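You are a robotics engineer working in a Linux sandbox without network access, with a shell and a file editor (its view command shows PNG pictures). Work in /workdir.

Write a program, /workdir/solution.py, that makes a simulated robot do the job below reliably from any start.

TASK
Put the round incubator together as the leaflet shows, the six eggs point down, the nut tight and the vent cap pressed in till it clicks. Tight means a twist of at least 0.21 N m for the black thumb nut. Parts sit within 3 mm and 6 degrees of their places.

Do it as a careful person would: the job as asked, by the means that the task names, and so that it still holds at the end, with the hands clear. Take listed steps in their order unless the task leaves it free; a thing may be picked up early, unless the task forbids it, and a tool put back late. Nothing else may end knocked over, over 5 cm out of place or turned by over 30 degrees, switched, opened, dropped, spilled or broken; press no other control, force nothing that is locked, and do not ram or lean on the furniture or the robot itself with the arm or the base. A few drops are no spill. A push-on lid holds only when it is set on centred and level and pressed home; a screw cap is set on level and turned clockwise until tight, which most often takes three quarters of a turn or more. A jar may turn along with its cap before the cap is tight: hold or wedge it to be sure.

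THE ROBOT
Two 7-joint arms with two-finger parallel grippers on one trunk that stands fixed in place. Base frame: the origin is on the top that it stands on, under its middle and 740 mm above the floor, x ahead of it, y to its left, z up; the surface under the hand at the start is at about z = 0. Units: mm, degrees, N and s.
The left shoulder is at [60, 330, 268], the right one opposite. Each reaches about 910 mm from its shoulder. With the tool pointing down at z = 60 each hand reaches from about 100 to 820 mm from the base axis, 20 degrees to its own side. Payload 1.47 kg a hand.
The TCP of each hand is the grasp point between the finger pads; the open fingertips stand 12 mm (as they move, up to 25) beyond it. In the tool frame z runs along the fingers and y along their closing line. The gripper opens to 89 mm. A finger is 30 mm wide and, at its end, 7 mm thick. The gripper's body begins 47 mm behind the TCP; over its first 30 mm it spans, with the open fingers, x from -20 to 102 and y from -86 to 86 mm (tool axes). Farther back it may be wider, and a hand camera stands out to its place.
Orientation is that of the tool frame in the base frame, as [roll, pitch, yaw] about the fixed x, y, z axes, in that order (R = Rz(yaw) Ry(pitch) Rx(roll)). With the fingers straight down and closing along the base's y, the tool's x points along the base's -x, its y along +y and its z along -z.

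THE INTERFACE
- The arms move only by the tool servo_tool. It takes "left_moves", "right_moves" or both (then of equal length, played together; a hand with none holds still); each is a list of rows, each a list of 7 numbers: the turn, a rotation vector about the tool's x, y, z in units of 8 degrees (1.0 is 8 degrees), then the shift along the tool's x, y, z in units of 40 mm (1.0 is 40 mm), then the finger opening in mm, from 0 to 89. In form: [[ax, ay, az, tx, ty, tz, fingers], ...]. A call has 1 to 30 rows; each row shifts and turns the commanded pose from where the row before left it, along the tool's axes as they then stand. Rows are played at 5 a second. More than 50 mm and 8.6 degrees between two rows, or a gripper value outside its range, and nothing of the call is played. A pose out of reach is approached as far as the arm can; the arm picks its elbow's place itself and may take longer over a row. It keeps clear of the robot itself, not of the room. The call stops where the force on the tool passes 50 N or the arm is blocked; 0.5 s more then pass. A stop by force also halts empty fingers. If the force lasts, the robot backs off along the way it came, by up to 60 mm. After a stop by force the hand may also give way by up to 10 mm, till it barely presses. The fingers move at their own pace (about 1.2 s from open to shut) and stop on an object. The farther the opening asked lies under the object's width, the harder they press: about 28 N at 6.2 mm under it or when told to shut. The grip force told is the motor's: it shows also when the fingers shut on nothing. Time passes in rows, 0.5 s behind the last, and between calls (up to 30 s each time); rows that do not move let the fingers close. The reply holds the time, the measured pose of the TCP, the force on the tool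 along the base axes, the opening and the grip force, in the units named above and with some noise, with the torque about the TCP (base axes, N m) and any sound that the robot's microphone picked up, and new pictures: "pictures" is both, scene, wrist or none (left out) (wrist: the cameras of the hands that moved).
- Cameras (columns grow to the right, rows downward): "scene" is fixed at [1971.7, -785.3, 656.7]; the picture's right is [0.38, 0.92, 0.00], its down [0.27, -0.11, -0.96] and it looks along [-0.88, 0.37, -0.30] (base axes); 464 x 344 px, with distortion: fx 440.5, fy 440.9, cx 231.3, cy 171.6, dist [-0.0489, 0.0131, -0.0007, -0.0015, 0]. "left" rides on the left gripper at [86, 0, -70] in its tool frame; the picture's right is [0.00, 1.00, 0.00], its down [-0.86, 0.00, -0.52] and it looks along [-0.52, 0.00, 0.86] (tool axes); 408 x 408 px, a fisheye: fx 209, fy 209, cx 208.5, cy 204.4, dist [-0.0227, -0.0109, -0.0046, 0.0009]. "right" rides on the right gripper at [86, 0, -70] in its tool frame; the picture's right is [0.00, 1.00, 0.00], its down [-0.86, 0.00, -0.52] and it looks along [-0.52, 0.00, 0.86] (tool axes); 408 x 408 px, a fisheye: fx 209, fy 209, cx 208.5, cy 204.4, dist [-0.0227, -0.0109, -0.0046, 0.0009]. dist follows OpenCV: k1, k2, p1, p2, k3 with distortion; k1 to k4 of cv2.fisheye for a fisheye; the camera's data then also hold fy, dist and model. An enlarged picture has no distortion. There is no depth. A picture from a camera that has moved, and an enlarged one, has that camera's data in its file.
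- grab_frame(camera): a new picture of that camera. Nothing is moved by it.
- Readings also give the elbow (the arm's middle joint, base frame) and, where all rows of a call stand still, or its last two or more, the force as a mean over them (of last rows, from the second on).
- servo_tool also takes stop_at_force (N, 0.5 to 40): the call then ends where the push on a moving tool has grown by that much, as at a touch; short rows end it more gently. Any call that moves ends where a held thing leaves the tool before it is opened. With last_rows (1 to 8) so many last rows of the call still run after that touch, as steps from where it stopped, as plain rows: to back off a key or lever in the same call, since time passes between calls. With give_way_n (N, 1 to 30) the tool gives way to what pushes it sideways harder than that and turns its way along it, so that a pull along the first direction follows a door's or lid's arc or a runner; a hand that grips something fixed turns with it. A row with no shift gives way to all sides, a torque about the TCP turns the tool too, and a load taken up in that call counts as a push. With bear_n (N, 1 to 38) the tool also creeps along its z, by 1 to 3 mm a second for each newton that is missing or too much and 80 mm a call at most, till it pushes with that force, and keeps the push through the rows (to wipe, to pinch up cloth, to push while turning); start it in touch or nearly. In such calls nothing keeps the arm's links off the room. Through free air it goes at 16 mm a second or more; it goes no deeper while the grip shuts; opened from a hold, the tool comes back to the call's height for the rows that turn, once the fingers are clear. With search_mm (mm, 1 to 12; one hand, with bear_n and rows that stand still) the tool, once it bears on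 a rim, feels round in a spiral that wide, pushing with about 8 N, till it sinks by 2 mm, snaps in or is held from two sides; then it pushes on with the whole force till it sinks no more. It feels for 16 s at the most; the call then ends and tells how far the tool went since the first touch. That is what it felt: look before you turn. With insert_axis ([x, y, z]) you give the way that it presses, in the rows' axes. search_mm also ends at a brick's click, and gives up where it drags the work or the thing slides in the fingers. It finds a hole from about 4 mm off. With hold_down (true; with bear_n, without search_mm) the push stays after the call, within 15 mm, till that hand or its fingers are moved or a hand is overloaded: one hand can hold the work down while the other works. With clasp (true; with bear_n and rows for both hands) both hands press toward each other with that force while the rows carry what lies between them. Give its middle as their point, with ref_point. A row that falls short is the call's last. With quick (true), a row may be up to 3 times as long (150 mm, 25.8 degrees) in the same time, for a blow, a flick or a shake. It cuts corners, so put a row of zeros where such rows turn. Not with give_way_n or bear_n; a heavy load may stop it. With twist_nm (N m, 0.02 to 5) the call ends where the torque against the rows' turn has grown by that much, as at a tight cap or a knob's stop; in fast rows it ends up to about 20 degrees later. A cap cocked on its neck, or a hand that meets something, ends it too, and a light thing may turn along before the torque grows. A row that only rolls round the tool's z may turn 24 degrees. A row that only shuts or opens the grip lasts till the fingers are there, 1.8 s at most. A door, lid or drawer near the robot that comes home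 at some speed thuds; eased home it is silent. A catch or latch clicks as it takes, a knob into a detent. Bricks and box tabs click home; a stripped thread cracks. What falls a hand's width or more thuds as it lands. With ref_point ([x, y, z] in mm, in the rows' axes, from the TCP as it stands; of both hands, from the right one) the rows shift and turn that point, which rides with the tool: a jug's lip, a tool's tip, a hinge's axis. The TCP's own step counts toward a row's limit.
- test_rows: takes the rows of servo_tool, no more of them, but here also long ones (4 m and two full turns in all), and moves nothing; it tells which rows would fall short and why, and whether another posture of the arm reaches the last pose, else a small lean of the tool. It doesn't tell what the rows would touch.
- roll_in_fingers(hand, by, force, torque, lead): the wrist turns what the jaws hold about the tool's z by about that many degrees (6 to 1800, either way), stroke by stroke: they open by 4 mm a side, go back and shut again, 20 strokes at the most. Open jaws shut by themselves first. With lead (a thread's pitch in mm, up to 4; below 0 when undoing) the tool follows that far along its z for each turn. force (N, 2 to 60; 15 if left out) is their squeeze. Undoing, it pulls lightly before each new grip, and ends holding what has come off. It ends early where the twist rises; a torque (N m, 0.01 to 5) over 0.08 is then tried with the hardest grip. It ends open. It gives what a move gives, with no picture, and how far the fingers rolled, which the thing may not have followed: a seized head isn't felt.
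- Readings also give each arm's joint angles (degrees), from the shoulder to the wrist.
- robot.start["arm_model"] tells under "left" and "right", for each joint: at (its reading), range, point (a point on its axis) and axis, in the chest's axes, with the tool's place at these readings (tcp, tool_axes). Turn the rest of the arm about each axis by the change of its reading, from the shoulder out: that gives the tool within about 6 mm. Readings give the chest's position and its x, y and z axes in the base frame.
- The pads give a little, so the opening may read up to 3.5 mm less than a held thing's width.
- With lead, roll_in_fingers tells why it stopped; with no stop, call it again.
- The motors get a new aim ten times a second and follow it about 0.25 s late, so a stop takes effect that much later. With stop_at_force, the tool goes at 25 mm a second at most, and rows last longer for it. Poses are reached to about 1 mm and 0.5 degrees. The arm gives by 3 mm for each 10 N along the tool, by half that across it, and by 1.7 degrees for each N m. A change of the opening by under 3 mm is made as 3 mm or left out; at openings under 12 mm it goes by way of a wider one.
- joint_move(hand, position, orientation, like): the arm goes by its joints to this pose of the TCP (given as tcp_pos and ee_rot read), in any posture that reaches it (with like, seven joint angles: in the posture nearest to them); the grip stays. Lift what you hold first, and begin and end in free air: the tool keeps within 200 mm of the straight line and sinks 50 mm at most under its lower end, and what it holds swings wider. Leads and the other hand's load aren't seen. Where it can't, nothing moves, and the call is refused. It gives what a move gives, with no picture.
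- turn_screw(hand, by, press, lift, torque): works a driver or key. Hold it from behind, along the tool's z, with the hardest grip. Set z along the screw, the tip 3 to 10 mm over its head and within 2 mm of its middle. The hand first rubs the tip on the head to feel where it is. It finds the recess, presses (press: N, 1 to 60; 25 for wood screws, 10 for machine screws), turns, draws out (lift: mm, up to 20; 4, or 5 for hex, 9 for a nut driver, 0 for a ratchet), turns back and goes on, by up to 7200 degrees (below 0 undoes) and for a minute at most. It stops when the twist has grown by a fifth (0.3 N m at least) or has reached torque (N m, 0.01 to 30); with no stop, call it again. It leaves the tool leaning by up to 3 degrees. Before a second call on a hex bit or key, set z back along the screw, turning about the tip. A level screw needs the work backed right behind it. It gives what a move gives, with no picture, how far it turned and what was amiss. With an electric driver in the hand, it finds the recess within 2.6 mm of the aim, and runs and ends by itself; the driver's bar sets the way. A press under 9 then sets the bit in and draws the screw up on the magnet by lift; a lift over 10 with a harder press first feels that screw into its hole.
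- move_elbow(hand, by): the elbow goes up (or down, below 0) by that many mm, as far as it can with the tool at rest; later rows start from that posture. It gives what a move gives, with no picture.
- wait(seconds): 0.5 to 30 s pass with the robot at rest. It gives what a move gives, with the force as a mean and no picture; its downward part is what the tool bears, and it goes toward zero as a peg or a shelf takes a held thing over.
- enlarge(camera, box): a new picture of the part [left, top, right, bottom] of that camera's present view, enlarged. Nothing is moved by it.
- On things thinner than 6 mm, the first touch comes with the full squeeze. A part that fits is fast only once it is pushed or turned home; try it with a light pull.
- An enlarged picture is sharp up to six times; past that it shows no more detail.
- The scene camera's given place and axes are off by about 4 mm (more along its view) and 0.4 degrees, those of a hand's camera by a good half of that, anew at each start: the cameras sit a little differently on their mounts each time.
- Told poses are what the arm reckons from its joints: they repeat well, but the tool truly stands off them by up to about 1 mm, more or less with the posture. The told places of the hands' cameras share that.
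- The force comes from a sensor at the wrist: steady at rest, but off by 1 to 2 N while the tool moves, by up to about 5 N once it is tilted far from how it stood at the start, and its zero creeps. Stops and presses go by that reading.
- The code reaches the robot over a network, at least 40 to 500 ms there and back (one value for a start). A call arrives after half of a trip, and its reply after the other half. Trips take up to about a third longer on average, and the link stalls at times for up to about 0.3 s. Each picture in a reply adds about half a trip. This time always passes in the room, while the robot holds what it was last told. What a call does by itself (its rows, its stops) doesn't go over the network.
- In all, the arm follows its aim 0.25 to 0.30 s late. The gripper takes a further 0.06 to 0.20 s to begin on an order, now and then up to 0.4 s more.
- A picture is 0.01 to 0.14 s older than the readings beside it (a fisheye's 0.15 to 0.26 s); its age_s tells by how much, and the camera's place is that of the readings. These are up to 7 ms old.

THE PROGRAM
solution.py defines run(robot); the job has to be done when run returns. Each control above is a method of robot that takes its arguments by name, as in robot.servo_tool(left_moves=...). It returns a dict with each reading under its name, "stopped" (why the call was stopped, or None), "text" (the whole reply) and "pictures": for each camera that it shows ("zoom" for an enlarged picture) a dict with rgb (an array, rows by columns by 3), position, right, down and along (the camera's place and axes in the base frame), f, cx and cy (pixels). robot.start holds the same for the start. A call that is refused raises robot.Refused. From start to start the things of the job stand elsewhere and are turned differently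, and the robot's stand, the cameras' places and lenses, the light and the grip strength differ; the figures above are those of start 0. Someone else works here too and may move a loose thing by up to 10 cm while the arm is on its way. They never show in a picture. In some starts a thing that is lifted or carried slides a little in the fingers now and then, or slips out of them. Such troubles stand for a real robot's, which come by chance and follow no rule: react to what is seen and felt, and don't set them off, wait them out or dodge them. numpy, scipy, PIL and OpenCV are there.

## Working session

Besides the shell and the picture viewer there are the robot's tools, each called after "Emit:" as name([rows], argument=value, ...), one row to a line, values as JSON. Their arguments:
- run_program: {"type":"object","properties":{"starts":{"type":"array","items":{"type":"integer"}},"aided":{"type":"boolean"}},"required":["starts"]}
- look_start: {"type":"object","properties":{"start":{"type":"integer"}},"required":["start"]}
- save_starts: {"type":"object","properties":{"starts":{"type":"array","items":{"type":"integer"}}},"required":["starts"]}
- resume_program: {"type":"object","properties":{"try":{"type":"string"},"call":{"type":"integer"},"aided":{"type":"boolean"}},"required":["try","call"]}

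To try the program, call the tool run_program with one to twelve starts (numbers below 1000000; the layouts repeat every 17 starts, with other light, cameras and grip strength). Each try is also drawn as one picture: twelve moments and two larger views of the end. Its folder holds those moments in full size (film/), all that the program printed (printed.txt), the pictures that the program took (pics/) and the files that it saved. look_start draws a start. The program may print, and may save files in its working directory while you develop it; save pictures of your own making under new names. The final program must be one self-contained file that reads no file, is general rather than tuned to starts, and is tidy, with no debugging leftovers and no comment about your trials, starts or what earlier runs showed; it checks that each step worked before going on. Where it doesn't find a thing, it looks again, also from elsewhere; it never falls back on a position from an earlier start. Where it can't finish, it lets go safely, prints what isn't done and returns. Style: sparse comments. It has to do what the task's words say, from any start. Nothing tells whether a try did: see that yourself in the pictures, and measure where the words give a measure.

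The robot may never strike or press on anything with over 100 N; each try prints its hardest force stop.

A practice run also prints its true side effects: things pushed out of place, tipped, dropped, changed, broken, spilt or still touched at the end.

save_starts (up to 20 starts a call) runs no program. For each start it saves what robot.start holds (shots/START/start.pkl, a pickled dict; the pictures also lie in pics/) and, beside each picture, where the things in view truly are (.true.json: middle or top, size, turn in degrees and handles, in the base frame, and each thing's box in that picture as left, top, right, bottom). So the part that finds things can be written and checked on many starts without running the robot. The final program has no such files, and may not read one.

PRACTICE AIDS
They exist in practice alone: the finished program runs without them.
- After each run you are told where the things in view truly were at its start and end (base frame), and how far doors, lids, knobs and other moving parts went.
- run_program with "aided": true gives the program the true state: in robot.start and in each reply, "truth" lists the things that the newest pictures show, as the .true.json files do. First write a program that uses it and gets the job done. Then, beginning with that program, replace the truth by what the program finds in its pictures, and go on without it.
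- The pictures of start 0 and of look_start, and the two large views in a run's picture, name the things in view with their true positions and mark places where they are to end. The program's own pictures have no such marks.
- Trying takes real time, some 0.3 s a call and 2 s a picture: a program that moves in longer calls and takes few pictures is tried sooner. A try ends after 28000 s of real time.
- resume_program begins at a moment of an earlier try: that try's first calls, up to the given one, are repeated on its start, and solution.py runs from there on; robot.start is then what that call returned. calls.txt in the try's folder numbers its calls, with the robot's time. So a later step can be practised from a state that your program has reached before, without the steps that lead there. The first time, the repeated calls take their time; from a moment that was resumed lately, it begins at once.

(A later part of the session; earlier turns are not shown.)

```bash
cd /workdir; cat src/50_finding.py src/80_bench.py
```

```text
# ---------------------------------------------------------------- finding things

class Table:
    """Where the table top reaches, and where it has been seen bare."""
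    STEP = 5

    def __init__(self, pictures):
        self.grid = plane((-300, -1000), (1400, 1000), self.STEP, 0)
        views = sum(p.sample(p.share("table") * p.clear, p.project(self.grid)) > 0.6 for p in pictures)
        bare = cv2.morphologyEx(np.uint8(views >= 2), cv2.MORPH_OPEN, np.ones((7, 7)))
        _, patches, sizes, _ = cv2.connectedComponentsWithStats(bare)
        if len(sizes) < 2:
            raise Trouble("the table is not in sight")
        top = np.zeros_like(bare)
        cv2.fillConvexPoly(top, cv2.convexHull(cv2.findNonZero(np.uint8(patches == 1 + np.argmax(sizes[1:, 4])))), 1)
        self.bare = views >= 1
        inward, outward = (cv2.distanceTransform(area, cv2.DIST_L2, 5) for area in (top, 1 - top))
        self.inside = self.STEP * (inward - outward)

    def depth(self, points):
        """How far inside the edge the points lie."""
        cells = np.round((points[..., :2] - self.grid[0, 0, :2]) / self.STEP).astype(int)
        cells = np.clip(cells, 0, np.array(self.inside.shape) - 1)
        return self.inside[cells[..., 0], cells[..., 1]]


def stand_points(spacing):
    """Points on the stand's board and foot, and rows of a point and its tangent along their edges."""
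    across = np.linspace(-STAND_HALF_WIDTH, STAND_HALF_WIDTH, round(420 / spacing) + 1)
    faces, edges = [], []
    for end in STAND[1:]:
        side = np.linspace(STAND[0], end, round(norm(end - STAND[0]) / spacing) + 1)
        along = np.r_[0, end - STAND[0]] / norm(end - STAND[0])
        faces += [(x, *yz) for x in across for yz in side]
        edges += [(x, *yz, *along) for x in across[[0, -1]] for yz in side[1:-1]]
        edges += [(x, *yz, 1, 0, 0) for x in across[1:-1] for yz in side[[0, -1]]]
    return np.array(faces), np.array(edges)


def fit_stand(stand, pictures):
    """Fits the stand with its lowest corner on the table; gives a score for the edges that are met."""
    shares = []
    for reaches, colour in ((7, 6), "ground"), ((8, 6, 5), None), ((5, 4), None):
        stand.pose = upward(stand.pose, -apply(stand.pose, stand_points(50)[0])[:, 2].min())
        shares.append(fit(stand, pictures, freedoms(5, 5, 0, 2, 2, 2), reaches, colour))
    return shares[0] / 2 + shares[2]


def find_stand(pictures, table, last=None):
    """The leaflet's stand: it is pale, has long straight edges, and no ground shows through it."""
    step, rim, brush = 3 * table.STEP, 20, np.ones((5, 5))
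    cells = np.array([table.grid[::3, ::3] + (0, 0, z) for z in range(0, 330, step)])
    through = pale = border = 0
    for picture in pictures:
        ground, sheet = (cv2.morphologyEx(np.uint8(picture.share(colour) * picture.clear > 0.5), cv2.MORPH_OPEN, brush)
                         for colour in ("ground", "pale"))
        off_edge = cv2.distanceTransform(1 - (cv2.dilate(ground, brush) & cv2.dilate(sheet, brush)), cv2.DIST_L2, 3)
        pixels, scale = picture.project(cells), picture.scale(cells)
        through = through + (picture.sample(cv2.distanceTransform(ground, cv2.DIST_L2, 3), pixels) > 12 * scale)
        pale = pale + picture.sample(sheet, pixels)
        border = border + (picture.sample(99 - off_edge, pixels) > 99 - 8 * scale)
    solid = np.float32(np.minimum(pale, 3) / 6 - np.minimum(through, 2))
    border = np.float32(np.minimum(border, 5) / 5 * (through == 0))
    places = cells[0, rim:-rim, rim:-rim]
    beyond = table.depth(places) < -40

    def gathered(volume, points):
        steps = np.clip(np.round(points / step).astype(int), (-rim, -rim, 0), (rim, rim, len(volume) - 1))
        return sum(volume[z, rim + x:, rim + y:][:len(places), :places.shape[1]] for x, y, z in steps) / len(steps)

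    faces, edges = stand_points(50)
    guesses = []
    for roll, heading in product((0, 10, -10, 60, 75, 90, 120, -99), range(0, 360, 6)):
        turned = turn(z=heading) @ turn(x=roll)
        turned[2, 3] = -apply(turned, faces)[:, 2].min()
        score = gathered(solid, apply(turned, faces)) + gathered(border, apply(turned, edges[:, :3])) - 9 * beyond
        place = places[np.unravel_index(np.argmax(score), score.shape)]
        guesses.append((score.max() - abs(roll) / 1000, Thing("stand", shift(*place) @ turned)))

    def refined(guess):
        score, stand = guess
        fit(stand, pictures, freedoms(15, 15, 3, 3, 2, 4), (20, 14, 10, 7), "ground")
        return fit_stand(stand, pictures) + 0.3 * score

    guesses = sorted(guesses, key=lambda guess: -guess[0])[:10]
    score, stand = max(guesses + [(guesses[0][0], copy(last))] * bool(last), key=refined)
    return stand if score > 0.45 else None


def find_holder(pictures, table, others):
    """The egg holder: a pale plate with six wells."""
    pale = sum(p.sample(p.share("pale") * p.clear, p.project(table.grid + (0, 0, 10))) for p in pictures)
    covered = np.float32(np.minimum(pale, 3) / 3 * (table.inside > 0) - table.bare)
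    for other in others:
        covered[norm(table.grid - other.pose[:3, 3]) < other.kind.radius] = 0
    best = (0.3, None)
    for heading in range(0, 180, 5):
        local = apply(turn(z=-heading), plane((-120, -120), (121, 121), table.STEP, 0))
        plate = np.float32((np.abs(local[..., :2]) < (98, 64)).all(-1))
        score = cv2.filter2D(covered, -1, plate / plate.sum())
        if score.max() > best[0]:
            place = table.grid[np.unravel_index(np.argmax(score), score.shape)]
            best = score.max(), Thing("holder", shift(*place) @ turn(z=heading))
    if best[1]:
        search(best[1], pictures, 12, 3, (-6, -3, 0, 3, 6))
        fit(best[1], pictures, freedoms(4, 4, yaw=3), (3, 2))
    return best[1]


def spots(name, pictures, table, others, centre=(490, 0, 0), reach=800, count=4):
    """The likeliest places where a kind of thing stands beside the others, as (score, position), best first."""
    kind = KINDS[name]
    step = 2.0 if reach < 200 and kind.radius < 50 else 4.0
    height = {"carousel": 14, "dome": 90}.get(name, kind.middle[2])
    span = reach + kind.radius + 16
    grid = plane(np.subtract(centre, span), np.add(centre, span), step, centre[2] + height)
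    core = band(17 * (name == "dome") / step, np.interp(kind.radius, (15, 21, 24), (0.55, 0.8, 1)) * kind.radius / step)
    halo = band((kind.radius + 6) / step, (kind.radius + 16) / step)
    hits, bare = [], []
    for picture in pictures:
        pixels = picture.project(grid)
        clear = picture.sample(picture.clear, pixels)
        colour, wood = (picture.sample(picture.share(colour), pixels) * clear for colour in (kind.colour, "wood"))
        beside = clear - wood if name == "nut" else colour
        hits.append(cv2.filter2D(colour, -1, core) / np.maximum(cv2.filter2D(clear, -1, core), 0.7)
                    - cv2.filter2D(beside, -1, halo) / np.maximum(cv2.filter2D(clear, -1, halo), 0.3) / 2)
        bare.append(cv2.filter2D(wood, -1, core))
    best = min(3, (len(pictures) + 1) // 2)
    score = np.sort(hits, 0)[-best:].mean(0) - np.sort(bare, 0)[-best:].mean(0) ** 2
    score[(table.depth(grid) < 0) | (norm((grid - centre)[..., :2]) > reach)] = -9
    for other in others:
        if other.name != "holder" or name != "egg":
            for x, y, _, radius, *_ in solids_of(other):
                score[np.hypot(grid[..., 0] - x, grid[..., 1] - y) < radius + kind.radius - 12] = -9
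    found = []
    for _ in range(count):
        cell = np.unravel_index(np.argmax(score), score.shape)
        found.append((float(score[cell]), np.r_[grid[cell][:2], centre[2]]))
        score[norm(grid - grid[cell]) < 1.6 * kind.radius] = -9
    return found


def best_views(thing, pictures, count=5):
    def worth(picture):
        pixels = picture.project(thing.middle + thing.kind.radius * SPHERE)
        return picture.sample(picture.clear, pixels).mean() ** 2 * picture.scale(thing.middle)
    return sorted(pictures, key=worth)[-count:]


def match(thing, pictures, reach=9, turned=False):
    """Fits a thing near its supposed place, at its known height; gives the share of its edges that are met."""
    pictures, kind, level = best_views(thing, pictures), thing.kind, thing.pose[2, 3]
    if turned and kind.turns:
        search(thing, pictures, 40, 4, colour=kind.colour)
        search(thing, pictures, reach, 3, np.arange(-180 / kind.turns, 180 / kind.turns, 3))
    yaw = 3 * bool(kind.turns)
    search(thing, pictures, reach, 3, colour=kind.colour)
    fit(thing, pictures, freedoms(4, 4, yaw=yaw), (5, 3), kind.colour)
    search(thing, pictures, 6.5, np.clip(2 / pictures[-1].scale(thing.middle), 0.8, 3))
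    met = fit(thing, pictures, freedoms(4, 4, 0.6, yaw=yaw))
    thing.pose = upward(thing.pose, level - thing.pose[2, 3])
    if turned and thing.name == "base":
        def panel(base):
            points = apply(base, [(110, y, 40) for y in (-20, 0, 20)])
            return sum(p.sample(p.share("teal"), p.project(points)).sum() for p in pictures)
        thing.pose = max((thing.pose @ turn(z=angle) for angle in (0, 120, 240)), key=panel)
    return met


def best_of(thing, starts, judge):
    """Gives a thing the best pose that is reached from one of the starts, without spinning it about its axis."""
    trials = [Thing(thing.name, start) for start in starts]
    met, best = max(((judge(trial), trial.pose) for trial in trials), key=lambda pair: pair[0])
    thing.pose = best if thing.kind.turns else best @ turn(z=bearing((inverse(best) @ thing.pose)[:, 0]))
    return met


def match_on_table(thing, pictures):
    """Finds out whether a thing stands, lies or is upside down, and where exactly."""
    kind, place, pictures = thing.kind, thing.middle[:2], best_views(thing, pictures)

    def judge(trial):
        if trial.stance == "lying":
            search(trial, pictures, 12, 3, colour=kind.colour)
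            for reaches, colour in ((6, 5, 4), kind.colour), ((6, 4, 3), "wood"), ((2.5, 2, 1.5, 1, 0.7, 0.7), None):
                along = turn(z=bearing(trial.pose[:, 2]))
                rolling = freedoms(3, 3, 0.6, 0, 1.5, 20, along, trial.middle - trial.pose[:3, 3])
                met = fit(trial, pictures, rolling, reaches, colour)
            trial.pose = kind.resting(trial.pose, *trial.middle[:2])
            met -= min(abs(tilt_of(trial.pose) - kind.lies[0]) / 250, 0.06)
        else:
            met = match(trial, pictures)
        return met - 0.07 * (trial.stance != "upright") - 0.04 * (len(marks_of(trial, pictures[-1])) <= 64)

    starts, close = [kind.resting(levelled(thing.pose), *place)], not pictures[-1].wide
    if kind.lies and not (close and match(Thing(thing.name, starts[0]), pictures) > 0.8):
        starts += [kind.resting(turn(z=angle) @ turn(y=tilt), *place)
                   for angle in range(0, 360, 45) for tilt in kind.lies]
        starts += [kind.resting(turn(x=180), *place)] * close + [thing.pose] * (thing.stance == "lying")
    return best_of(thing, starts, judge)


def match_in_well(thing, pictures):
    """Finds out where an egg stands in the holder, and how it leans."""
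    pictures = best_views(thing, pictures)

    def judge(trial):
        match(trial, pictures)
        return fit(trial, pictures, freedoms(2, 2, 0.5, 7, 7, pivot=trial.kind.middle), (3, 2.5, 2, 1.5, 1, 0.7, 0.7))

    return best_of(thing, [shift(*thing.middle[:2], 4)], judge)


def match_propped(thing, pictures):
    """Finds out where exactly a thing is that rests on others."""
    def judge(trial):
        return fit(trial, pictures, tumbling(trial, 1.5, 3), (4, 3, 2, 1.5, 1, 0.7))

    shifted = copy(thing)
    search(shifted, pictures, 6, 1.5)
    return best_of(thing, [thing.pose, shifted.pose], judge)


def match_any_way(thing, pictures):
    """Finds out from several sides how a thing lies whose middle is about known."""
    kind, pictures = thing.kind, best_views(thing, pictures)
    tilts = (45, 90, 135, 170) if kind.lies else (12, 26, 40)

    def judge(trial):
        if kind.turns:
            search(trial, pictures, 12, 4, np.arange(0, 360 / kind.turns, 5), trial.pose)
        fit(trial, pictures, tumbling(trial, 4, 10), (7, 5, 3), kind.colour)
        return fit(trial, pictures, tumbling(trial, 3, 8), (3, 2.5, 2, 1.5, 1, 0.7)) - tilt_of(trial.pose) / 3000

    return best_of(thing, [shift(*thing.middle) @ turn(z=heading) @ turn(y=tilt) @ shift(*-kind.middle)
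                           for tilt, heading in [(0, 0), *product(tilts, range(0, 360, 45))]], judge)


# ---------------------------------------------------------------- what is known of the table

def outlook(arm, inward, radius, lean):
    """A pose high over the table, at a bearing towards the other arm and a distance from the shoulder."""
    heading = -inward * np.sign(arm.shoulder[1])
    return shift(*(polar(radius, heading, HIGH) + arm.shoulder * (1, 1, 0))) @ pointing_down(heading, lean)


PARKED = (-10, 310, 0)
BERTH = 55          # how far the robot keeps its arms from each other
DOUBTFUL = 3.5      # a part that seems to lean more than this in one view is looked at from other sides
ASKEW = 4.5         # a part that still leans more than this may be out of tolerance
AIMS = ("mount", "stand up", "tip over", "set down")


class Bench:
    """The things on the table, and the plans for moving them."""

    def __init__(self, rig):
        self.rig = rig
        self.things, self.stand, self.table = [], None, None
        self.counts = dict(COUNTS)  # of the things that are whole
        self.mistakes = []          # things as they were thought to lie where they were then not found

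    def named(self, name):
        return [thing for thing in self.things if thing.name == name]

    def mounted(self, *names):
        return [thing for name in names for thing in self.named(name) if thing.seat is not None]

    @property
    def base(self):
        return self.named("base")[0]

    def obstacles(self, hand, without=None):
        """What a hand has to avoid while the other one is parked."""
        other = self.rig.arms[HANDS[hand == "left"]]
        parked = outlook(other, *PARKED)
        body = np.vstack([other.link_balls(other.posture(parked)), placed(gripper_balls(89), parked)[-5:]])
        fixed = np.vstack([MAST, other.column + (0, 0, 0, 25, 0, 0, 0), balls_as_solids(body + (0, 0, 0, BERTH))])
        things = [thing for thing in self.things if thing is not without]
        return Obstacles(things, self.stand and self.stand.pose, fixed, self.rig.arms[hand].column)

    def blockers(self, thing, without=None):
        """The opaque solids around a thing."""
        solids = np.vstack([MAST[:8]] + [solids_of(other)[-1 if other.name == "dome" else 0:]
                                         for other in self.things if other not in (thing, without)])
        return solids[norm(solids[:, :2] - thing.pose[:2, 3]) < solids[:, 3] + thing.kind.radius + 80]

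    def free_seats(self, thing):
        others = [shift(*other.middle) for other in self.named(thing.name) if other is not thing]
        return [seat for seat in SEATS[thing.name] if all(gap(self.base.pose @ seat, other) > 35 for other in others)]

    def free_places(self, thing):
        """Places on the bare table from where a hand can take the thing to the base, each with a cost."""
        radius = thing.kind.extent
        places = self.table.grid[::4, ::4][self.table.inside[::4, ::4] > max(radius + 35, 90)]
        handy = np.zeros(len(places), bool)
        for arm in self.rig.arms.values():
            if norm((self.base.pose[:3, 3] - arm.shoulder)[:2]) < 600:
                handy |= np.abs(norm((places - arm.shoulder)[:, :2]) - 450) < 190
        places = places[handy & (places[:, 0] > 180)]
        obstacles = self.obstacles("left", thing)
        room = obstacles.room(np.c_[places + (0, 0, 20), np.full(len(places), radius)], table=False)
        costs = (norm(places - thing.pose[:3, 3]) + norm(places - self.base.pose[:3, 3]) / 2) / 25
        costs += 700 / np.clip(room, 1, 70) - (thing.stance != "upright") * np.minimum(room, 130) / 8
        chosen = []
        for i in np.argsort(costs):
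            if room[i] > 14 and len(chosen) < 14 and all(norm(places[i] - place) > 50 for _, place in chosen):
                chosen.append((costs[i], places[i]))
        return chosen

    def goals(self, thing, aim):
        """The poses in which a thing is mounted, stood up, tipped over or set down turned, and their costs."""
        if aim == "mount":
            angles = range(0, 360, 360 // (thing.kind.turns or 24))
            goals = [(self.base.pose @ seat @ turn(z=angle), gap(self.base.pose @ seat, thing.pose) / 60)
                     for seat in self.free_seats(thing) for angle in angles]
        else:
            lying = [turn(y=90) @ turn(z=spin) for spin in range(0, 360, 15)]
            ways = {"stand up": [np.eye(4)],
                    "tip over": lying * (thing.stance == "upside down"),
                    "set down": [thing.pose] * (thing.stance != "upright")}[aim]
            lift = (aim == "tip over") * max(0, 21 - thing.kind.radius)     # the fingers reach below a small part
            stances = [(shift(z=lift) @ turn(z=angle) @ thing.kind.resting(way),
                        (aim == "set down") * abs(wrapped(angle - 90)) / 20)
                       for way in ways for angle in range(0, 360, 15)]
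            goals = [(shift(*place) @ stance, cost + extra) for cost, place in self.free_places(thing)
                     for stance, extra in stances]
        return [np.array(column) for column in zip(*goals)]

    def plan(self, things):
        """A plan that mounts one of the things, or else sets it down so that it is easier to take; or None."""
        stages = ("mount", 25), ("stand up", 61), ("mount", 61), ("tip over", 145), ("set down", 180)
        for (aim, lean), thing in product(stages, sorted(things, key=lambda thing: gap(thing.pose, self.base.pose))):
            goals = self.goals(thing, aim)
            plan = goals and plan_move(self, thing, *goals, lean, aim == "mount")
            if plan:
                return plan
        return None

    def plan_clearing(self, strays):
        """A plan that takes a mounted part out again because it hems in a fallen one; or None."""
        for stray in strays:
            for thing in self.mounted(stray.name):
                goals = gap(shift(*stray.middle), thing.pose) < 52 and self.goals(thing, "stand up")
                if plan := goals and plan_move(self, thing, *goals, 25, False):
                    return plan
        return None

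    def plan_onward(self, hand, thing, aims):
        """A plan for what the hand already holds."""
        arm, obstacles, tool = self.rig.arms[hand], self.obstacles(hand, thing), self.rig.tool(hand)
        for aim in aims:
            goals = self.goals(thing, aim)
            handy = goals and handy_goals(arm, obstacles, thing, tool, *goals)
            way = handy and way_to(arm, obstacles, thing, tool, self.rig.joints(hand), handy)
            if way:
                return Plan(thing, hand, inverse(thing.pose) @ tool, (), *way, aim == "mount")
        raise Trouble(f"no way onward with the {thing.name} was found")

    def stand_places(self, home=None):
        """Clear places for the leaflet's stand, the best first: close to home, or else well aside."""
        start, aside = self.stand.pose, home is None
        faces = stand_points(30)[0]
        foot = apply(start, faces[faces[:, 2] < 3])
        hollows = foot[foot[:, 2] > 22] * (1, 1, 0)       # a part may be hidden here
        solids = np.vstack([solids_of(thing) for thing in self.things] + [MAST[:1]]
                           + [arm.column for arm in self.rig.arms.values()])

        def room(stand):
            return stand_distances(stand, solids[:, :3] * (1, 1, 0)) - solids[:, 3]

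        home, places = levelled(start if aside else home), []
        for goal in around(home, 240, 20, range(-45, 46, 15)) if aside else around(home, 30, 10):
            depth, free = self.table.depth(apply(goal, faces)).min(), room(goal).min()
            if free > 12 and (not aside or depth > -35 and gap(goal, home) > 70) and all(
                    (room(between(start, goal, share)) > np.minimum(room(start) - 25, 0)).all()
                    for share in (0.25, 0.5, 0.75)):
                uncovered = np.minimum(stand_distances(goal, hollows), 90).sum()
                comfort = 3 * min(free, 90) + 2 * min(depth, 0) + uncovered / 4
                places.append((gap(goal, home) + norm(rotation_vector(inverse(home) @ goal)) - aside * comfort, goal))
        return [goal for _, goal in sorted(places, key=lambda place: place[0])]

    def on_base(self, thing):
        return norm(thing.middle[:2] - self.base.pose[:2, 3]) < 92 + thing.kind.extent

    def in_well(self, thing):
        wells = [apply(holder.pose, (*well, 30)) for holder in self.named("holder") for well in WELLS]
        near = any(norm(well - thing.middle) < 16 for well in wells)
        return near and thing.name == "egg" and thing.stance == "upright"

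    def examine(self, thing, pictures):
        """Finds out how a loose thing rests, and where exactly; gives the share of its edges that are met."""
        if self.in_well(thing):
            return match_in_well(thing, pictures)
        return (match_propped if thing.propped else match_on_table)(thing, pictures)

    def book(self, thing):
        """Notes a thing as mounted if it sits in one of its seats."""
        for seat in self.free_seats(thing):
            if norm(apply(self.base.pose @ seat, thing.kind.middle) - thing.middle) < 4 and tilt_of(thing.pose) < ASKEW:
                thing.seat, thing.pose = seat, self.base.pose @ seat

    def follow(self, reference):
        """Moves the base and all that is mounted on it along with one of these parts."""
        base = reference.pose @ inverse(reference.seat)
        for thing in self.mounted(*KINDS):
            thing.pose = upward(base, -base[2, 3]) @ thing.seat

    def sightings(self, name, views, others, count, rotation=np.eye(3), least=0.95, **region):
        """The likeliest things of a kind that the views show beside the others."""
        found = []
        for score, place in spots(name, views, self.table, others, count=count + 7, **region):
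            if score > 0.35:
                thing = Thing(name, pose(rotation, place))
                score += match(thing, views, turned=True)
                score -= 0.15 * sum(old.name == name and gap(old.pose, thing.pose) < 12 for old in self.mistakes)
                found.append((score, thing))
        return [thing for score, thing in sorted(found, key=lambda pair: -pair[0])[:count] if score > least]

    def take_stock(self, pictures):
        """Finds the stand and all that is not mounted yet in views of the whole table."""
        self.table = Table(pictures)
        self.stand = find_stand(pictures, self.table, self.stand)
        views = [picture.without(self.stand) for picture in pictures]
        self.things = [thing for thing in self.things if thing.seat is not None]
        for name, count in self.counts.items():
            if missing := count - len(self.named(name)):
                self.things += self.sightings(name, views, self.things, missing)
            if name == "dome":
                self.things += filter(None, [find_holder(views, self.table, self.things)])

    def refine(self, pictures):
        """Measures everything in the same views again, now that the cameras are known better."""
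        if self.stand:
            fit_stand(self.stand, pictures)
        views = [picture.without(self.stand) for picture in pictures]
        for thing in self.things:
            if thing.name == "egg":
                self.examine(thing, views)
            elif thing.name not in ("base", "holder"):
                match(thing, views)

    def find_base(self, pictures):
        """Looks for the base around its last place, by its uppermost large part; gives whether it was found."""
        top = self.mounted("base", "carousel", "dome")[-1]
        views = [picture.without(self.stand) for picture in pictures]
        for seen in self.sightings(top.name, views, [], 1, top.pose[:3, :3], centre=top.pose[:3, 3], reach=190):
            top.pose = seen.pose
            self.follow(top)
            return True
        return False

    def glimpse(self, thing, picture):
        """Moves a thing to the likeliest place nearby that a single view shows; gives whether there is one."""
        views, others = [picture.without(self.stand)], [other for other in self.things if other is not thing]
        for seen in self.sightings(thing.name, views, others, 1, least=0.6, centre=thing.middle * (1, 1, 0), reach=190):
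            self.examine(seen, views)
            thing.pose = seen.pose
            return True
        return False

    def find_near(self, thing, pictures, centre, reach):
        """Looks from several sides for a thing that may lie any way, also on others; gives whether it is there."""
        wide = [picture for picture in pictures if picture.wide]
        others = [other for other in self.things
                  if other is not thing and (other.name == thing.name or not self.on_base(other))]
        score, place = max((spots(thing.name, wide, self.table, others, (*centre[:2], level), reach, 1)[0]
                            for level in range(0, 140, 6)), key=lambda spot: spot[0])
        seen = Thing(thing.name, shift(*place))
        for picture in pictures:
            picture.blockers = self.blockers(seen, thing)
        seats = [self.base.pose @ seat for seat in self.free_seats(thing)]
        starts = [seen.pose] + [seat for seat in seats if gap(seat, seen.pose) < 12]
        met = best_of(seen, starts, lambda trial: match_any_way(trial, pictures))
        resting = Thing(thing.name, shift(*place[:2]) @ turn(z=bearing(seen.pose[:, 0])))
        if place[2] < 20 and not self.on_base(resting) and (plain := self.examine(resting, pictures)) > met - 0.1:
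            met, seen = plain, resting
        if score < 0.35 or met < 0.45:
            return False
        thing.pose = seen.pose
        self.book(thing)
        return True
```

```bash
cd /workdir; cat src/90_job.py
```

```text
# ---------------------------------------------------------------- the job

OUTLOOKS = ((20, 310, 0), (62, 295, 0), (50, 400, 0), (35, 520, 15), (26, 640, 35), PARKED)
SEATED = 4.5        # a part that stops higher than this over its seat is not in
PECKS = [*polar(0.8, range(0, 360, 60)), *polar(1.6, range(0, 360, 30))]
NUT_HOME = 76       # the nut's height when it is run down
NUT_LEAD = 1.0
TIGHT = 0.29        # N m, with a margin for the noise in the readings


class Job:
    def __init__(self, robot):
        self.rig = Rig(robot)
        self.bench = Bench(self.rig)
        self.parked = set()
        self.load = None            # the working hand and the thing that it holds
        self.held = None            # that thing's pose in the tool frame
        self.missed = {}            # things that were not found in their places, and by which hand
        self.side_views = {}        # of things that have fallen over and were not touched since
        self.unchecked = set()      # parts that were seen in their seats from one side only
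        self.base_seen = False      # whether the base was looked for since the last part went on
        self.searches = 0           # how often since then no part was found that could be taken
        self.stand_home = None      # where the leaflet's stand belongs, once it has been lifted aside

    # Getting about with empty hands

    def rise(self, hand):
        rig, tool, obstacles = self.rig, self.rig.tool(hand), self.bench.obstacles(hand)
        if tool[2, 3] < 100:
            rig.move(hand, max((upward(tool, 60), backward(tool, 60)),
                               key=lambda end: obstacles.tool_room(gripper_balls(rig.opening[hand]), end)))
        for enough in (HIGH - 15, HIGH - 60, HIGH - 160):
            tool = rig.tool(hand)
            if tool[2, 3] > enough:
                return
            way = self.bench.things and way_up(rig.arms[hand], obstacles, rig.joints(hand), tool, rig.opening[hand])
            with suppress(Trouble):
                return rig.go(hand, way[0] if way else upward(tool, HIGH - tool[2, 3]), within=12)
            rig.call("move_elbow", hand=hand, by=120)
        raise Trouble(f"the {hand} hand does not get up")

    def park(self, hand):
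        if hand not in self.parked:
            self.rise(hand)
            target = outlook(self.rig.arms[hand], *PARKED)
            self.rig.swing(hand, target, self.rig.arms[hand].posture(target))
            self.parked.add(hand)

    def arrive(self, hand, entry, joints):
        self.park(HANDS[hand == "left"])
        self.rise(hand)
        self.parked.discard(hand)
        self.rig.swing(hand, entry, joints)

    def approach(self, hand, hover, entry, opening, onward=()):
        """Goes to a pose over the table, straight if it is near and else by the entry, if it can go onward."""
        rig, arm, obstacles = self.rig, self.rig.arms[hand], self.bench.obstacles(hand)
        path, planned = spaced([rig.tool(hand), hover], 12), arm.follow(entry[1], spaced([entry[0], hover], 30))
        near = hand not in self.parked and len(path) <= 16
        straight = near and planned and obstacles.tool_room(gripper_balls(opening), path).min() > 8
        posture = passable(arm, obstacles, rig.joints(hand), path) if straight else None
        if posture is None or np.abs(posture - planned[-1]).max() > 30:
            self.arrive(hand, *entry)
        if not rig.can_follow(hand, [hover, *onward]):
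            raise Trouble(f"the {hand} arm cannot go the planned way")
        rig.opening[hand] = opening
        rig.go(hand, hover)
        postures = arm.follow(rig.joints(hand), spaced([hover, *onward[:1]], 25))
        if postures and obstacles.arm_room(arm, postures) < 0:
            raise Trouble(f"the {hand} arm would not stay clear on its way down")

    def make_room(self):
        for hand in HANDS:
            self.rise(hand)
        for hand in ("right", "left", "right"):
            with suppress(Trouble):
                self.park(hand)
        if len(self.parked) < 2:
            raise Trouble("the arms could not be parked")

    # Looking

    def survey(self):
        pictures = []
        for hand, view in product(HANDS, OUTLOOKS):
            target = outlook(self.rig.arms[hand], *view)
            self.arrive(hand, target, self.rig.arms[hand].posture(target))
            self.rig.grip(hand, 89)
            pictures.append(self.rig.frame(hand))
        return pictures

    def look_around(self, hand, thing):
        """Whole and enlarged views of a thing, from as many as three sides."""
        rig, arm, obstacles = self.rig, self.rig.arms[hand], self.bench.obstacles(hand)
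        ahead, pictures = bearing(thing.pose[:3, 3] - arm.shoulder), []
        for side in (-105, 0, 105):
            for lean, height in product((0, 12, 24, 36), (140, 180, 230)):
                hover = (shift(*thing.middle) @ turn(*polar(lean, ahead - 90)) @ pointing_down(ahead + side)
                         @ shift(-20, 0, -height))
                handy = obstacles.tool_room(gripper_balls(89), hover) > 15 and strain(arm, hover[None])[0] < 25
                approach = handy and way_in(arm, obstacles, backward(hover, -BACK_OFF), 89)
                if approach:
                    with suppress(Trouble):
                        self.approach(hand, hover, approach[1], 89)
                        pictures += [rig.frame(hand), rig.zoom(hand, thing.middle, min(thing.kind.radius + 30, 85))]
                    break
        for picture in pictures:
            picture.blockers = self.bench.blockers(thing)
        return pictures

    def views_of(self, hand, thing):
        """Views of a thing from two sides at least, by this hand or else by the other; or none."""
        for looker in (hand, HANDS[hand == "left"]):
            if len(pictures := self.look_around(looker, thing)) >= 4:
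                return pictures
        return []

    def calibrate(self, hand):
        """Finds how the camera sits on the hand, from views of the base or else of the carousel."""
        for thing in self.bench.named("base") + self.bench.named("carousel"):
            pictures, eye, loose = self.look_around(hand, thing), self.rig.eyes[hand], freedoms(4, 4, yaw=3)
            if len(pictures) < 4:
                continue
            eye.mount, rough, results = np.zeros(6), copy(thing), []
            fit(rough, pictures, loose, (10, 7, 5), thing.kind.colour)
            for depth in (0, -5, 5):
                eye.mount, trial = depth * np.array([-0.52, 0, 0.86, 0, 0, 0]), copy(rough)
                met = fit(trial, pictures, loose, (6, 5, 4, 3, 2.5, 2, 1.5, 1, 0.7, 0.7), calibrate=True)
                results.append((met, trial.pose, eye.mount))
            met, thing.pose, eye.mount = max(results, key=lambda result: result[0])
            if met < 0.55:
                eye.mount = np.zeros(6)
                raise Trouble(f"the {thing.name} is not where it was seen")
            return

    def get_bearings(self):
        self.make_room()
        pictures = self.survey()
        self.bench.take_stock(pictures)
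        if not self.bench.named("base"):
            raise Trouble("the base was not found")
        for hand in HANDS[::-1]:
            self.calibrate(hand)
        self.bench.base.seat = np.eye(4)
        self.bench.follow(self.bench.base)
        self.bench.refine(pictures)
        return True

    def close_up(self, hand, thing, centre=None):
        """An enlarged view of a thing, or of its part around a centre."""
        radius = thing.kind.radius + 26
        picture = self.rig.zoom(hand, *((thing.middle, radius) if centre is None else (centre, min(radius, 80))))
        picture.blockers = self.bench.blockers(thing)
        return picture

    def locate(self, hand, thing, pictures):
        """Finds out from close views how and where exactly a loose thing lies."""
        trial = copy(thing)
        if self.bench.examine(trial, pictures) < 0.5:
            self.bench.mistakes.append(copy(thing))
            raise Missing(hand, thing)
        thing.pose = trial.pose

    def measure(self, hand, thing, centre=None, lean=0):
        """The exact pose of a thing that should be within a few millimetres of its place, at its known height."""
        picture, yaw = self.close_up(hand, thing, centre), bool(thing.kind.turns)
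        freedom = freedoms(2, 2, 0.8, lean, lean, yaw, pivot=thing.middle - thing.pose[:3, 3])
        trials = [copy(thing), copy(thing)]
        search(trials[1], [picture], 8, 1, (-6, -3, 0, 3, 6) if thing.name == "carousel" else (0,))
        met, trial = max(((fit(trial, [picture], freedom), trial) for trial in trials), key=lambda pair: pair[0])
        if met < 0.5:
            raise Missing(hand, thing)
        return upward(trial.pose, thing.middle[2] - trial.middle[2])

    def find_again(self, hand, thing):
        """Looks for a thing that is not where it was: around the hand, on the base, and all over the table."""
        rig, bench = self.rig, self.bench
        rig.call("wait", seconds=2)
        self.rise(hand)
        rig.grip(hand, 89)
        if thing.seat is not None:
            if not (bench.find_base([rig.frame(hand)]) or bench.find_base(self.survey())):
                raise Trouble("the base was not found again")
            if not bench.mounted("carousel") and (pictures := self.look_around(hand, bench.base)):
                match(bench.base, pictures, turned=True)
                bench.follow(bench.base)
            self.base_seen = True
            return
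        if thing.name == "egg" and bench.counts["egg"] > COUNTS["egg"] - rig.crashes:
            bench.counts["egg"] -= 1
            bench.things.remove(thing)
            raise Trouble("an egg has broken")
        last = thing.middle
        leads = [lambda: bench.glimpse(thing, rig.frame(hand)), lambda: self.inspect(hand, thing, bench.base)]
        leads = [] if bench.in_well(thing) else leads[::-1 if bench.on_base(thing) else 1]
        if not any(lead() and (thing.seat is not None or self.inspect(hand, thing, thing)) for lead in leads):
            bench.take_stock(self.survey())
        elif norm(thing.middle - last) > 5:
            thing.refused = []

    def inspect(self, hand, thing, place):
        """Looks from several sides for a thing on the base or at its own place; gives whether it may be there."""
        if not (pictures := self.views_of(hand, place)):
            return place is thing
        self.side_views[thing] = pictures[1::2] * (place is thing)
        return self.bench.find_near(thing, pictures, place.middle, 45 if place is thing else 125 + thing.kind.extent)

    def draw_back(self):
        """Shifts the held thing out of the camera's view of what is under it; gives whether there is room for that."""
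        (hand, thing), rig = self.load, self.rig
        obstacles, tool = self.bench.obstacles(hand, thing), rig.tool(hand)
        path = spaced([tool, shift(*polar(-40, heading_of(tool))) @ tool], 15)
        balls = np.vstack([gripper_balls(thing.kind.width), carried_balls(thing, inverse(self.held), 0)])
        if (obstacles.tool_room(balls, path).min() < 8
                or passable(rig.arms[hand], obstacles, rig.joints(hand), path) is None):
            return False
        rig.go(hand, path[-1])
        thing.pose = rig.tool(hand) @ self.held
        return True

    def check_guide(self, hand, thing, goal):
        """Measures anew where the base stands, by the part that takes the thing."""
        centre = goal[:3, 3] + polar(thing.kind.radius, heading_of(self.rig.tool(hand)), 10)
        (guide,) = self.bench.mounted(GUIDES[thing.name])
        for again in (False, True):
            if not again or thing.name == "carousel" and self.draw_back():
                with suppress(Missing):
                    guide.pose = self.measure(hand, guide, centre)
                    return self.bench.follow(guide)
        if not self.base_seen:
            self.bench.find_base([self.rig.frame(hand)])
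            raise Missing(hand, self.bench.base)

    def check_hold(self):
        """Measures how the thing sits between the fingers."""
        hand, thing = self.load
        tool = self.rig.tool(hand)
        thing.pose = tool @ self.held
        picture = self.close_up(hand, thing)
        yaw, pivot = 2 * bool(thing.kind.turns), thing.middle - thing.pose[:3, 3]
        best = copy(thing)
        met = fit(best, [picture], freedoms(1, 1, 0.6, 0, 0.5, yaw, tool, pivot))
        best.pose = upward(best.pose, thing.middle[2] - best.middle[2])
        sweeps = [(15, 1.5, range(-16, 17, 8), tool @ turn(x=90), colour) for colour in (thing.kind.colour, None)]
        for sweep in [*sweeps, (4, 0.8)] * (met < 0.75):
            slid = copy(thing)
            search(slid, [picture], *sweep)
            slid_met = fit(slid, [picture], freedoms(3, 1, 3, 0, 6, yaw, tool, pivot), (3, 2.5, 2, 1.5, 1, 0.7, 0.7))
            if slid_met > max(met + min(0.06 + norm(slid.middle - best.middle) / 40, 0.3), 0.55):
                best, met = slid, slid_met
        if met < 0.35:
            raise Trouble(f"the {thing.name} does not sit in the fingers as it should")
        thing.pose, self.held = best.pose, inverse(tool) @ best.pose

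    # Handling

    def take(self, plan):
        """Grips the plan's thing; gives False where it does not lie as the plan assumed."""
        rig, thing, hand, kind = self.rig, plan.thing, plan.hand, plan.thing.kind
        grip = thing.pose @ plan.grasp
        thing.refused.append((hand, grip))
        onward = [grip, *plan.path, plan.goal @ plan.grasp]
        self.approach(hand, backward(grip, BACK_OFF), plan.entry, thing.opening, onward)
        views = [view for view in self.side_views.pop(thing, []) if view.eye is rig.eyes[hand]]
        views.append(self.close_up(hand, thing))
        self.locate(hand, thing, views)
        doubtful = tilt_of(thing.pose) > DOUBTFUL and len(views) == 1
        if doubtful:
            views += self.look_around(hand, thing)[1::2]
            self.locate(hand, thing, views)
            self.bench.book(thing)
        if doubtful or differ(grip, thing.pose @ plan.grasp, 5, 8):
            thing.refused.pop()
            self.side_views[thing] = views[:4] * (doubtful or len(views) > 1)
            return False
        grip = thing.pose @ plan.grasp
        rig.go(hand, backward(grip, BACK_OFF - 25))
        rig.move(hand, grip, stride=5, stop_at_force=5)
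        thing.pose = self.measure(hand, thing)
        if differ(rig.tool(hand), thing.pose @ plan.grasp, 3.5, 10):
            raise Trouble(f"the fingers did not get around the {thing.name}")
        self.load, self.held, thing.seat = (hand, thing), inverse(rig.tool(hand)) @ thing.pose, None
        self.held[1, 3] -= apply(self.held, kind.middle)[1]
        if abs(rig.grip(hand, kind.width - kind.squeeze) - kind.width + 0.5) > 3 or not rig.gripping(hand):
            self.let_go()
            raise Trouble(f"the fingers did not close on the {thing.name}")
        return True

    def height_over(self, goal):
        """How far the held thing is above its goal."""
        hand, thing = self.load
        if not self.rig.gripping(hand):
            raise Trouble(f"the {thing.name} slipped out")
        thing.pose = self.rig.tool(hand) @ self.held
        return thing.pose[2, 3] - goal[2, 3]

    def lower(self, goal, lead):
        """Sets the held thing down at the goal; where it meets the rim of its guide, it tries places close around."""
        (hand, thing), rig = self.load, self.rig
        target, gently = goal @ inverse(self.held), {"stop_at_force": 3 if thing.name == "egg" else 4.5}
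        rig.go(hand, upward(target, rig.tool(hand)[2, 3] - target[2, 3]), within=1.5)
        if not rig.move(hand, upward(target, lead + 4), stride=5, **gently)["stopped"]:
            rig.go(hand, upward(target, lead + 4), within=0.5)
            rig.move(hand, upward(target, -4), stride=3, **gently)
        for aside in PECKS:
            height = self.height_over(goal)
            if thing.name == "egg" or not SEATED < height < lead + 3:
                break
            aim = shift(*aside) @ target
            rig.move(hand, upward(rig.tool(hand), 3), upward(aim, height + 3), upward(aim, -4), stride=2.2, **gently)

    def let_go(self):
        hand, thing = self.load
        self.rig.grip(hand, thing.kind.release)
        self.load = None

    def come_to_rim(self, path):
        """Carries an egg along the low part of its path into the base; gives the safest way on from there."""
        (hand, egg), rig = self.load, self.rig
        low = np.flatnonzero(apply(np.array(path) @ self.held, [egg.kind.middle])[:, 0, 2] < 70)
        if len(low):
            rig.go(hand, *path[:low[-1] + 1], stride=STRIDE)
            self.check_hold()
            path = path[low[-1]:]
        return way_over_rim(rig.arms[hand], self.bench.obstacles(hand, egg), rig.joints(hand), self.bench.base.pose,
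                            egg, rig.tool(hand), path[-1]) or path

    def deliver(self, plan):
        rig, bench, thing, hand = self.rig, self.bench, plan.thing, plan.hand
        path = plan.path
        for _ in range(5):
            seat = inverse(bench.base.pose) @ plan.goal
            if thing.name == "egg" and plan.final and not bench.on_base(thing):
                path = self.come_to_rim(path)
            rig.go(hand, *path, stride=STRIDE)
            self.check_hold()
            if plan.final:
                self.check_guide(hand, thing, plan.goal)
            goal = bench.base.pose @ seat if plan.final else plan.goal
            if differ(plan.goal @ plan.grasp, goal @ inverse(self.held), 6, 6):
                plan = bench.plan_onward(hand, thing, AIMS if plan.final else AIMS[1:])
                path = plan.path
                continue
            plan.goal, path = goal, [rig.tool(hand)]
            self.lower(goal, thing.kind.lead if plan.final else 1)
            if self.height_over(goal) < (SEATED if plan.final else 7):
                break
            path.insert(0, upward(rig.tool(hand), path[0][2, 3] - rig.tool(hand)[2, 3]))
        else:
            raise Trouble(f"the {thing.name} did not go in")
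        self.let_go()
        thing.pose, thing.refused = shift(*(thing.pose - goal)[:2, 3]) @ goal, []
        rig.go(hand, upward(rig.tool(hand), BACK_OFF))
        if not plan.final:
            thing.pose = thing.kind.resting(thing.pose, *thing.middle[:2])
        else:
            found = self.measure(hand, thing, lean=5)
            if norm(apply(found, thing.kind.middle) - thing.middle) > 4 or tilt_of(found) > 15:
                raise Missing(hand, thing)
            if tilt_of(found) > DOUBTFUL:
                thing.pose = found
            else:
                thing.seat, self.base_seen, self.searches = seat, False, 0
                self.unchecked.add(thing)

    @contextmanager
    def braced(self):
        """Reports what goes wrong inside, and notes what has to be looked for."""
        try:
            yield
        except Trouble as trouble:
            print(trouble)
            if isinstance(trouble, Missing):
                self.missed[trouble.thing] = trouble.hand

    def unload(self):
        """Sets down what is still held; by feel, and an egg on the spot, if it is not clear how it sits."""
        (hand, thing), rig = self.load, self.rig
        thing.pose = rig.tool(hand) @ self.held
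        if rig.gripping(hand):
            with self.braced():
                plan = self.bench.plan_onward(hand, thing, AIMS[1:])
                try:
                    self.check_hold()
                except Trouble:
                    if thing.name != "egg":
                        rig.go(hand, *upward(np.array(plan.path), thing.kind.extent - 20), stop_at_force=8)
                else:
                    self.deliver(plan)
        if self.load:
            if rig.gripping(hand):
                rig.move(hand, upward(rig.tool(hand), -rig.tool(hand)[2, 3]), stride=5, stop_at_force=8)
            thing.pose, self.missed[thing] = rig.tool(hand) @ self.held, hand
            self.let_go()

    def recover(self):
        if self.load:
            self.unload()
        while self.missed:
            thing, hand = self.missed.popitem()
            if thing in self.bench.things:
                self.find_again(hand, thing)

    def push(self, plan):
        """Pushes a thing clear of what it lies against."""
        rig, thing, hand = self.rig, plan.thing, plan.hand
        start = thing.pose @ plan.grasp
        self.approach(hand, backward(start, BACK_OFF), plan.entry, 0, [start, *plan.path])
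        self.missed[thing] = hand
        if not rig.move(hand, start, stride=5, stop_at_force=4)["stopped"]:
            rig.move(hand, plan.path[-1], stride=5, stop_at_force=6)
            thing.pose = plan.goal
        rig.move(hand, backward(rig.tool(hand), BACK_OFF))

    def move_stand(self, home=None):
        """Lifts the leaflet's stand home, or else aside."""
        rig, stand = self.rig, self.bench.stand
        plan = plan_stand_move(self.bench, self.bench.stand_places(home))
        if not plan:
            raise Trouble("no way to move the leaflet's stand was found")
        hand, grip, end = plan.hand, stand.pose @ plan.grasp, plan.goal @ plan.grasp
        self.approach(hand, backward(grip, BACK_OFF), plan.entry, STAND_OPENING, [grip, *plan.path, end])
        if self.stand_home is None:
            self.stand_home = levelled(stand.pose)
        if not rig.move(hand, grip, stride=5, stop_at_force=3)["stopped"] and 0.5 < rig.grip(hand, 0) < 8:
            with self.braced():
                rig.go(hand, *plan.path, stride=8, twirl=2)
            rig.move(hand, upward(rig.tool(hand), -40), stride=3, stop_at_force=3)
        rig.grip(hand, STAND_OPENING)
        stand.pose = rig.tool(hand) @ inverse(plan.grasp)
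        rig.move(hand, backward(rig.tool(hand), BACK_OFF))
        self.bench.take_stock(self.survey())

    # The steps

    def free_parts(self):
        """Lifts the leaflet's stand aside if it rests on something; gives whether that is not needed."""
        if not self.bench.stand or not 2.8 < tilt_of(self.bench.stand.pose) < 20:
            return True
        self.move_stand()
        return False

    def restore_stand(self):
        if not self.bench.stand:
            self.bench.take_stock(self.survey())
        elif differ(self.bench.stand.pose, self.stand_home, 35, 15):
            self.move_stand(self.stand_home)
        else:
            return True
        return False

    def mount(self, name):
        """Makes one move towards having all parts of a kind in their places; gives whether they are."""
        bench = self.bench
        loose = [thing for thing in bench.named(name) if thing.seat is None]
        toppled = [thing for thing in loose if thing.stance != "upright" and not thing.propped]
        strays = [thing for thing in loose if bench.on_base(thing)]
        if plan := bench.plan(strays or loose) or bench.plan_clearing(strays):
            if self.take(plan):
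                self.deliver(plan)
        elif plan := toppled and plan_push(bench, toppled[0]):
            self.push(plan)
        elif len(bench.mounted(name)) < bench.counts[name]:
            self.searches += 1
            bench.take_stock(self.survey())
            fallen = Thing(name, bench.base.pose)
            if len(bench.named(name)) < bench.counts[name] and self.inspect(HANDS[0], fallen, bench.base):
                bench.things.append(fallen)
            elif self.searches == 2 and bench.stand and tilt_of(bench.stand.pose) < 20:
                self.move_stand()
        return len(bench.mounted(name)) == bench.counts[name]

    def mount_eggs(self):
        """Once all eggs are in, looks at them from several sides, as one view does not show every lean."""
        bench = self.bench
        if self.mount("egg") and self.unchecked:
            working = min(HANDS, key=lambda hand: hand in self.parked)
            pictures = self.views_of(working, bench.mounted("carousel")[0])[1::2]
            for egg in self.unchecked & set(bench.mounted("egg")):
                seen = copy(egg)
                for picture in pictures:
                    picture.blockers = bench.blockers(egg)
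                if pictures and match_propped(seen, pictures) > 0.5 and tilt_of(seen.pose) > ASKEW:
                    egg.pose, egg.seat = seen.pose, None
            self.unchecked.clear()
        return len(bench.mounted("egg")) == bench.counts["egg"]

    def hover_over(self, thing, height, opening):
        """Brings the handier hand upright over a mounted thing; gives it and its pose at a height on that thing."""
        choices = []
        for (hand, arm), side in product(self.rig.arms.items(), (-30, 0, -60, 30, -90, 60)):
            heading = bearing(thing.pose[:3, 3] - arm.shoulder) + side
            tool = shift(*apply(thing.pose, (0, 0, height))) @ pointing_down(heading)
            choices.append((strain(arm, tool[None])[0] + 2 * (hand in self.parked), hand, tool))
        for _, hand, tool in sorted(choices, key=lambda choice: choice[0]):
            approach = way_in(self.rig.arms[hand], self.bench.obstacles(hand), tool, opening)
            if approach:
                self.approach(hand, upward(tool, 45), approach[1], opening, [tool])
                thing.pose = self.measure(hand, thing)
                return hand, shift(*apply(thing.pose, (0, 0, height))) @ pose(tool[:3, :3])
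        raise Trouble(f"no hand can get over the {thing.name}")

    def twist_firmly(self, hand):
        """Turns what is between the fingers on, bearing down so that the base stays; gives the largest twist."""
        rig = self.rig
        rest, torques = rig.read(hand, "wrist_force"), [rig.read(hand, "ft_torque")[2]]
        rig.grip(hand, 0)
        for down, angle in [(2, 0)] * 2 + [(0, 0)] * 2 + [(0, 3)] * 21:
            rig.creep(hand, np.r_[0.12 * (rig.read(hand, "wrist_force") - rest)[:2], -down], angle)
            torques.append(rig.read(hand, "ft_torque")[2])
            twist = np.convolve(torques, (0.5, 0.5), "valid").max() - np.mean(torques[:5])
            if twist > TIGHT + 0.06:
                break
        return twist

    def tighten(self, name):
        rig, (nut,) = self.rig, self.bench.mounted(name)
        height, opening = NUT_HOME + 5 - nut.seat[2, 3] + fingertip(nut.kind.width), nut.kind.width + 12
        hand, grip = self.hover_over(nut, height, opening)
        self.missed[nut] = hand
        if rig.move(hand, grip, stride=5, stop_at_force=5)["stopped"]:
            raise Trouble("the fingers did not get around the nut")
        for _ in range(10):
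            reply = rig.call("roll_in_fingers", hand=hand, by=360, force=20, torque=0.1, lead=NUT_LEAD)
            nut.seat = shift(z=max(nut.seat[2, 3] - NUT_LEAD * reply.get("fingers rolled", 0) / 360, NUT_HOME + 2))
            rig.go(hand, shift(*grip[:3, 3]) @ pointing_down(heading_of(rig.tool(hand)) + 40), within=1.5)
            if reply["stopped"]:
                break
        tight = self.twist_firmly(hand) > TIGHT and nut.seat[2, 3] < NUT_HOME + 3
        rig.grip(hand, opening)
        rig.go(hand, upward(rig.tool(hand), BACK_OFF))
        if tight:
            nut.seat = shift(z=NUT_HOME)
        return tight

    def press_home(self, name):
        rig, (cap,) = self.rig, self.bench.mounted(name)
        hand, top = self.hover_over(cap, 26 + fingertip(0), 0)
        rig.go(hand, upward(top, 12), within=0.6)
        rest = rig.read(hand, "wrist_force")
        rig.move(hand, upward(top, -5), stride=3, stop_at_force=4)
        heard = None
        for _ in range(14):
            force = rig.read(hand, "wrist_force") - rest
            if heard or force[2] > 44:
                break
            heard = rig.creep(hand, np.r_[0.12 * force[:2], -2.5]).get("heard")
        rig.move(hand, upward(rig.tool(hand), 80))
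        if not heard:
            raise Trouble("the cap did not click")
        return True

    def persist(self, tries, action, *arguments):
        """Repeats an action until it is done, and recovers from what goes wrong on the way."""
        for _ in range(tries):
            with self.braced():
                self.recover()
                if action(*arguments):
                    return True
            if self.searches > 3:
                break
        return False

    def assemble(self):
        """Takes the leaflet's steps in order; gives those that are not done."""
        steps = [("find the base", 3, self.get_bearings),
                 ("free the parts under the leaflet's stand", 4, self.free_parts),
                 ("put the pots in", 30, self.mount, "pot"),
                 ("put the carousel on", 15, self.mount, "carousel"),
                 ("put the nut on", 20, self.mount, "nut"),
                 ("tighten the nut", 6, self.tighten, "nut"),
                 ("put the eggs in", 50, self.mount_eggs),
                 ("put the dome on", 15, self.mount, "dome"),
                 ("put the cap in", 20, self.mount, "cap"),
                 ("press the cap home", 3, self.press_home, "cap")]
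        while steps and self.persist(*steps[0][1:]):
            steps.pop(0)
        self.searches = 0
        if self.rig.crashes:
            steps.append(("replace the broken egg",))
        if self.stand_home is not None and not self.persist(4, self.restore_stand):
            steps.append(("put the leaflet's stand back",))
        return [step[0] for step in steps]


def run(robot):
    job = Job(robot)
    undone = job.assemble()
    with job.braced():
        if job.load:
            job.unload()
        job.make_room()
    print("Not done: " + "; ".join(undone) if undone else "The incubator is put together.")
```

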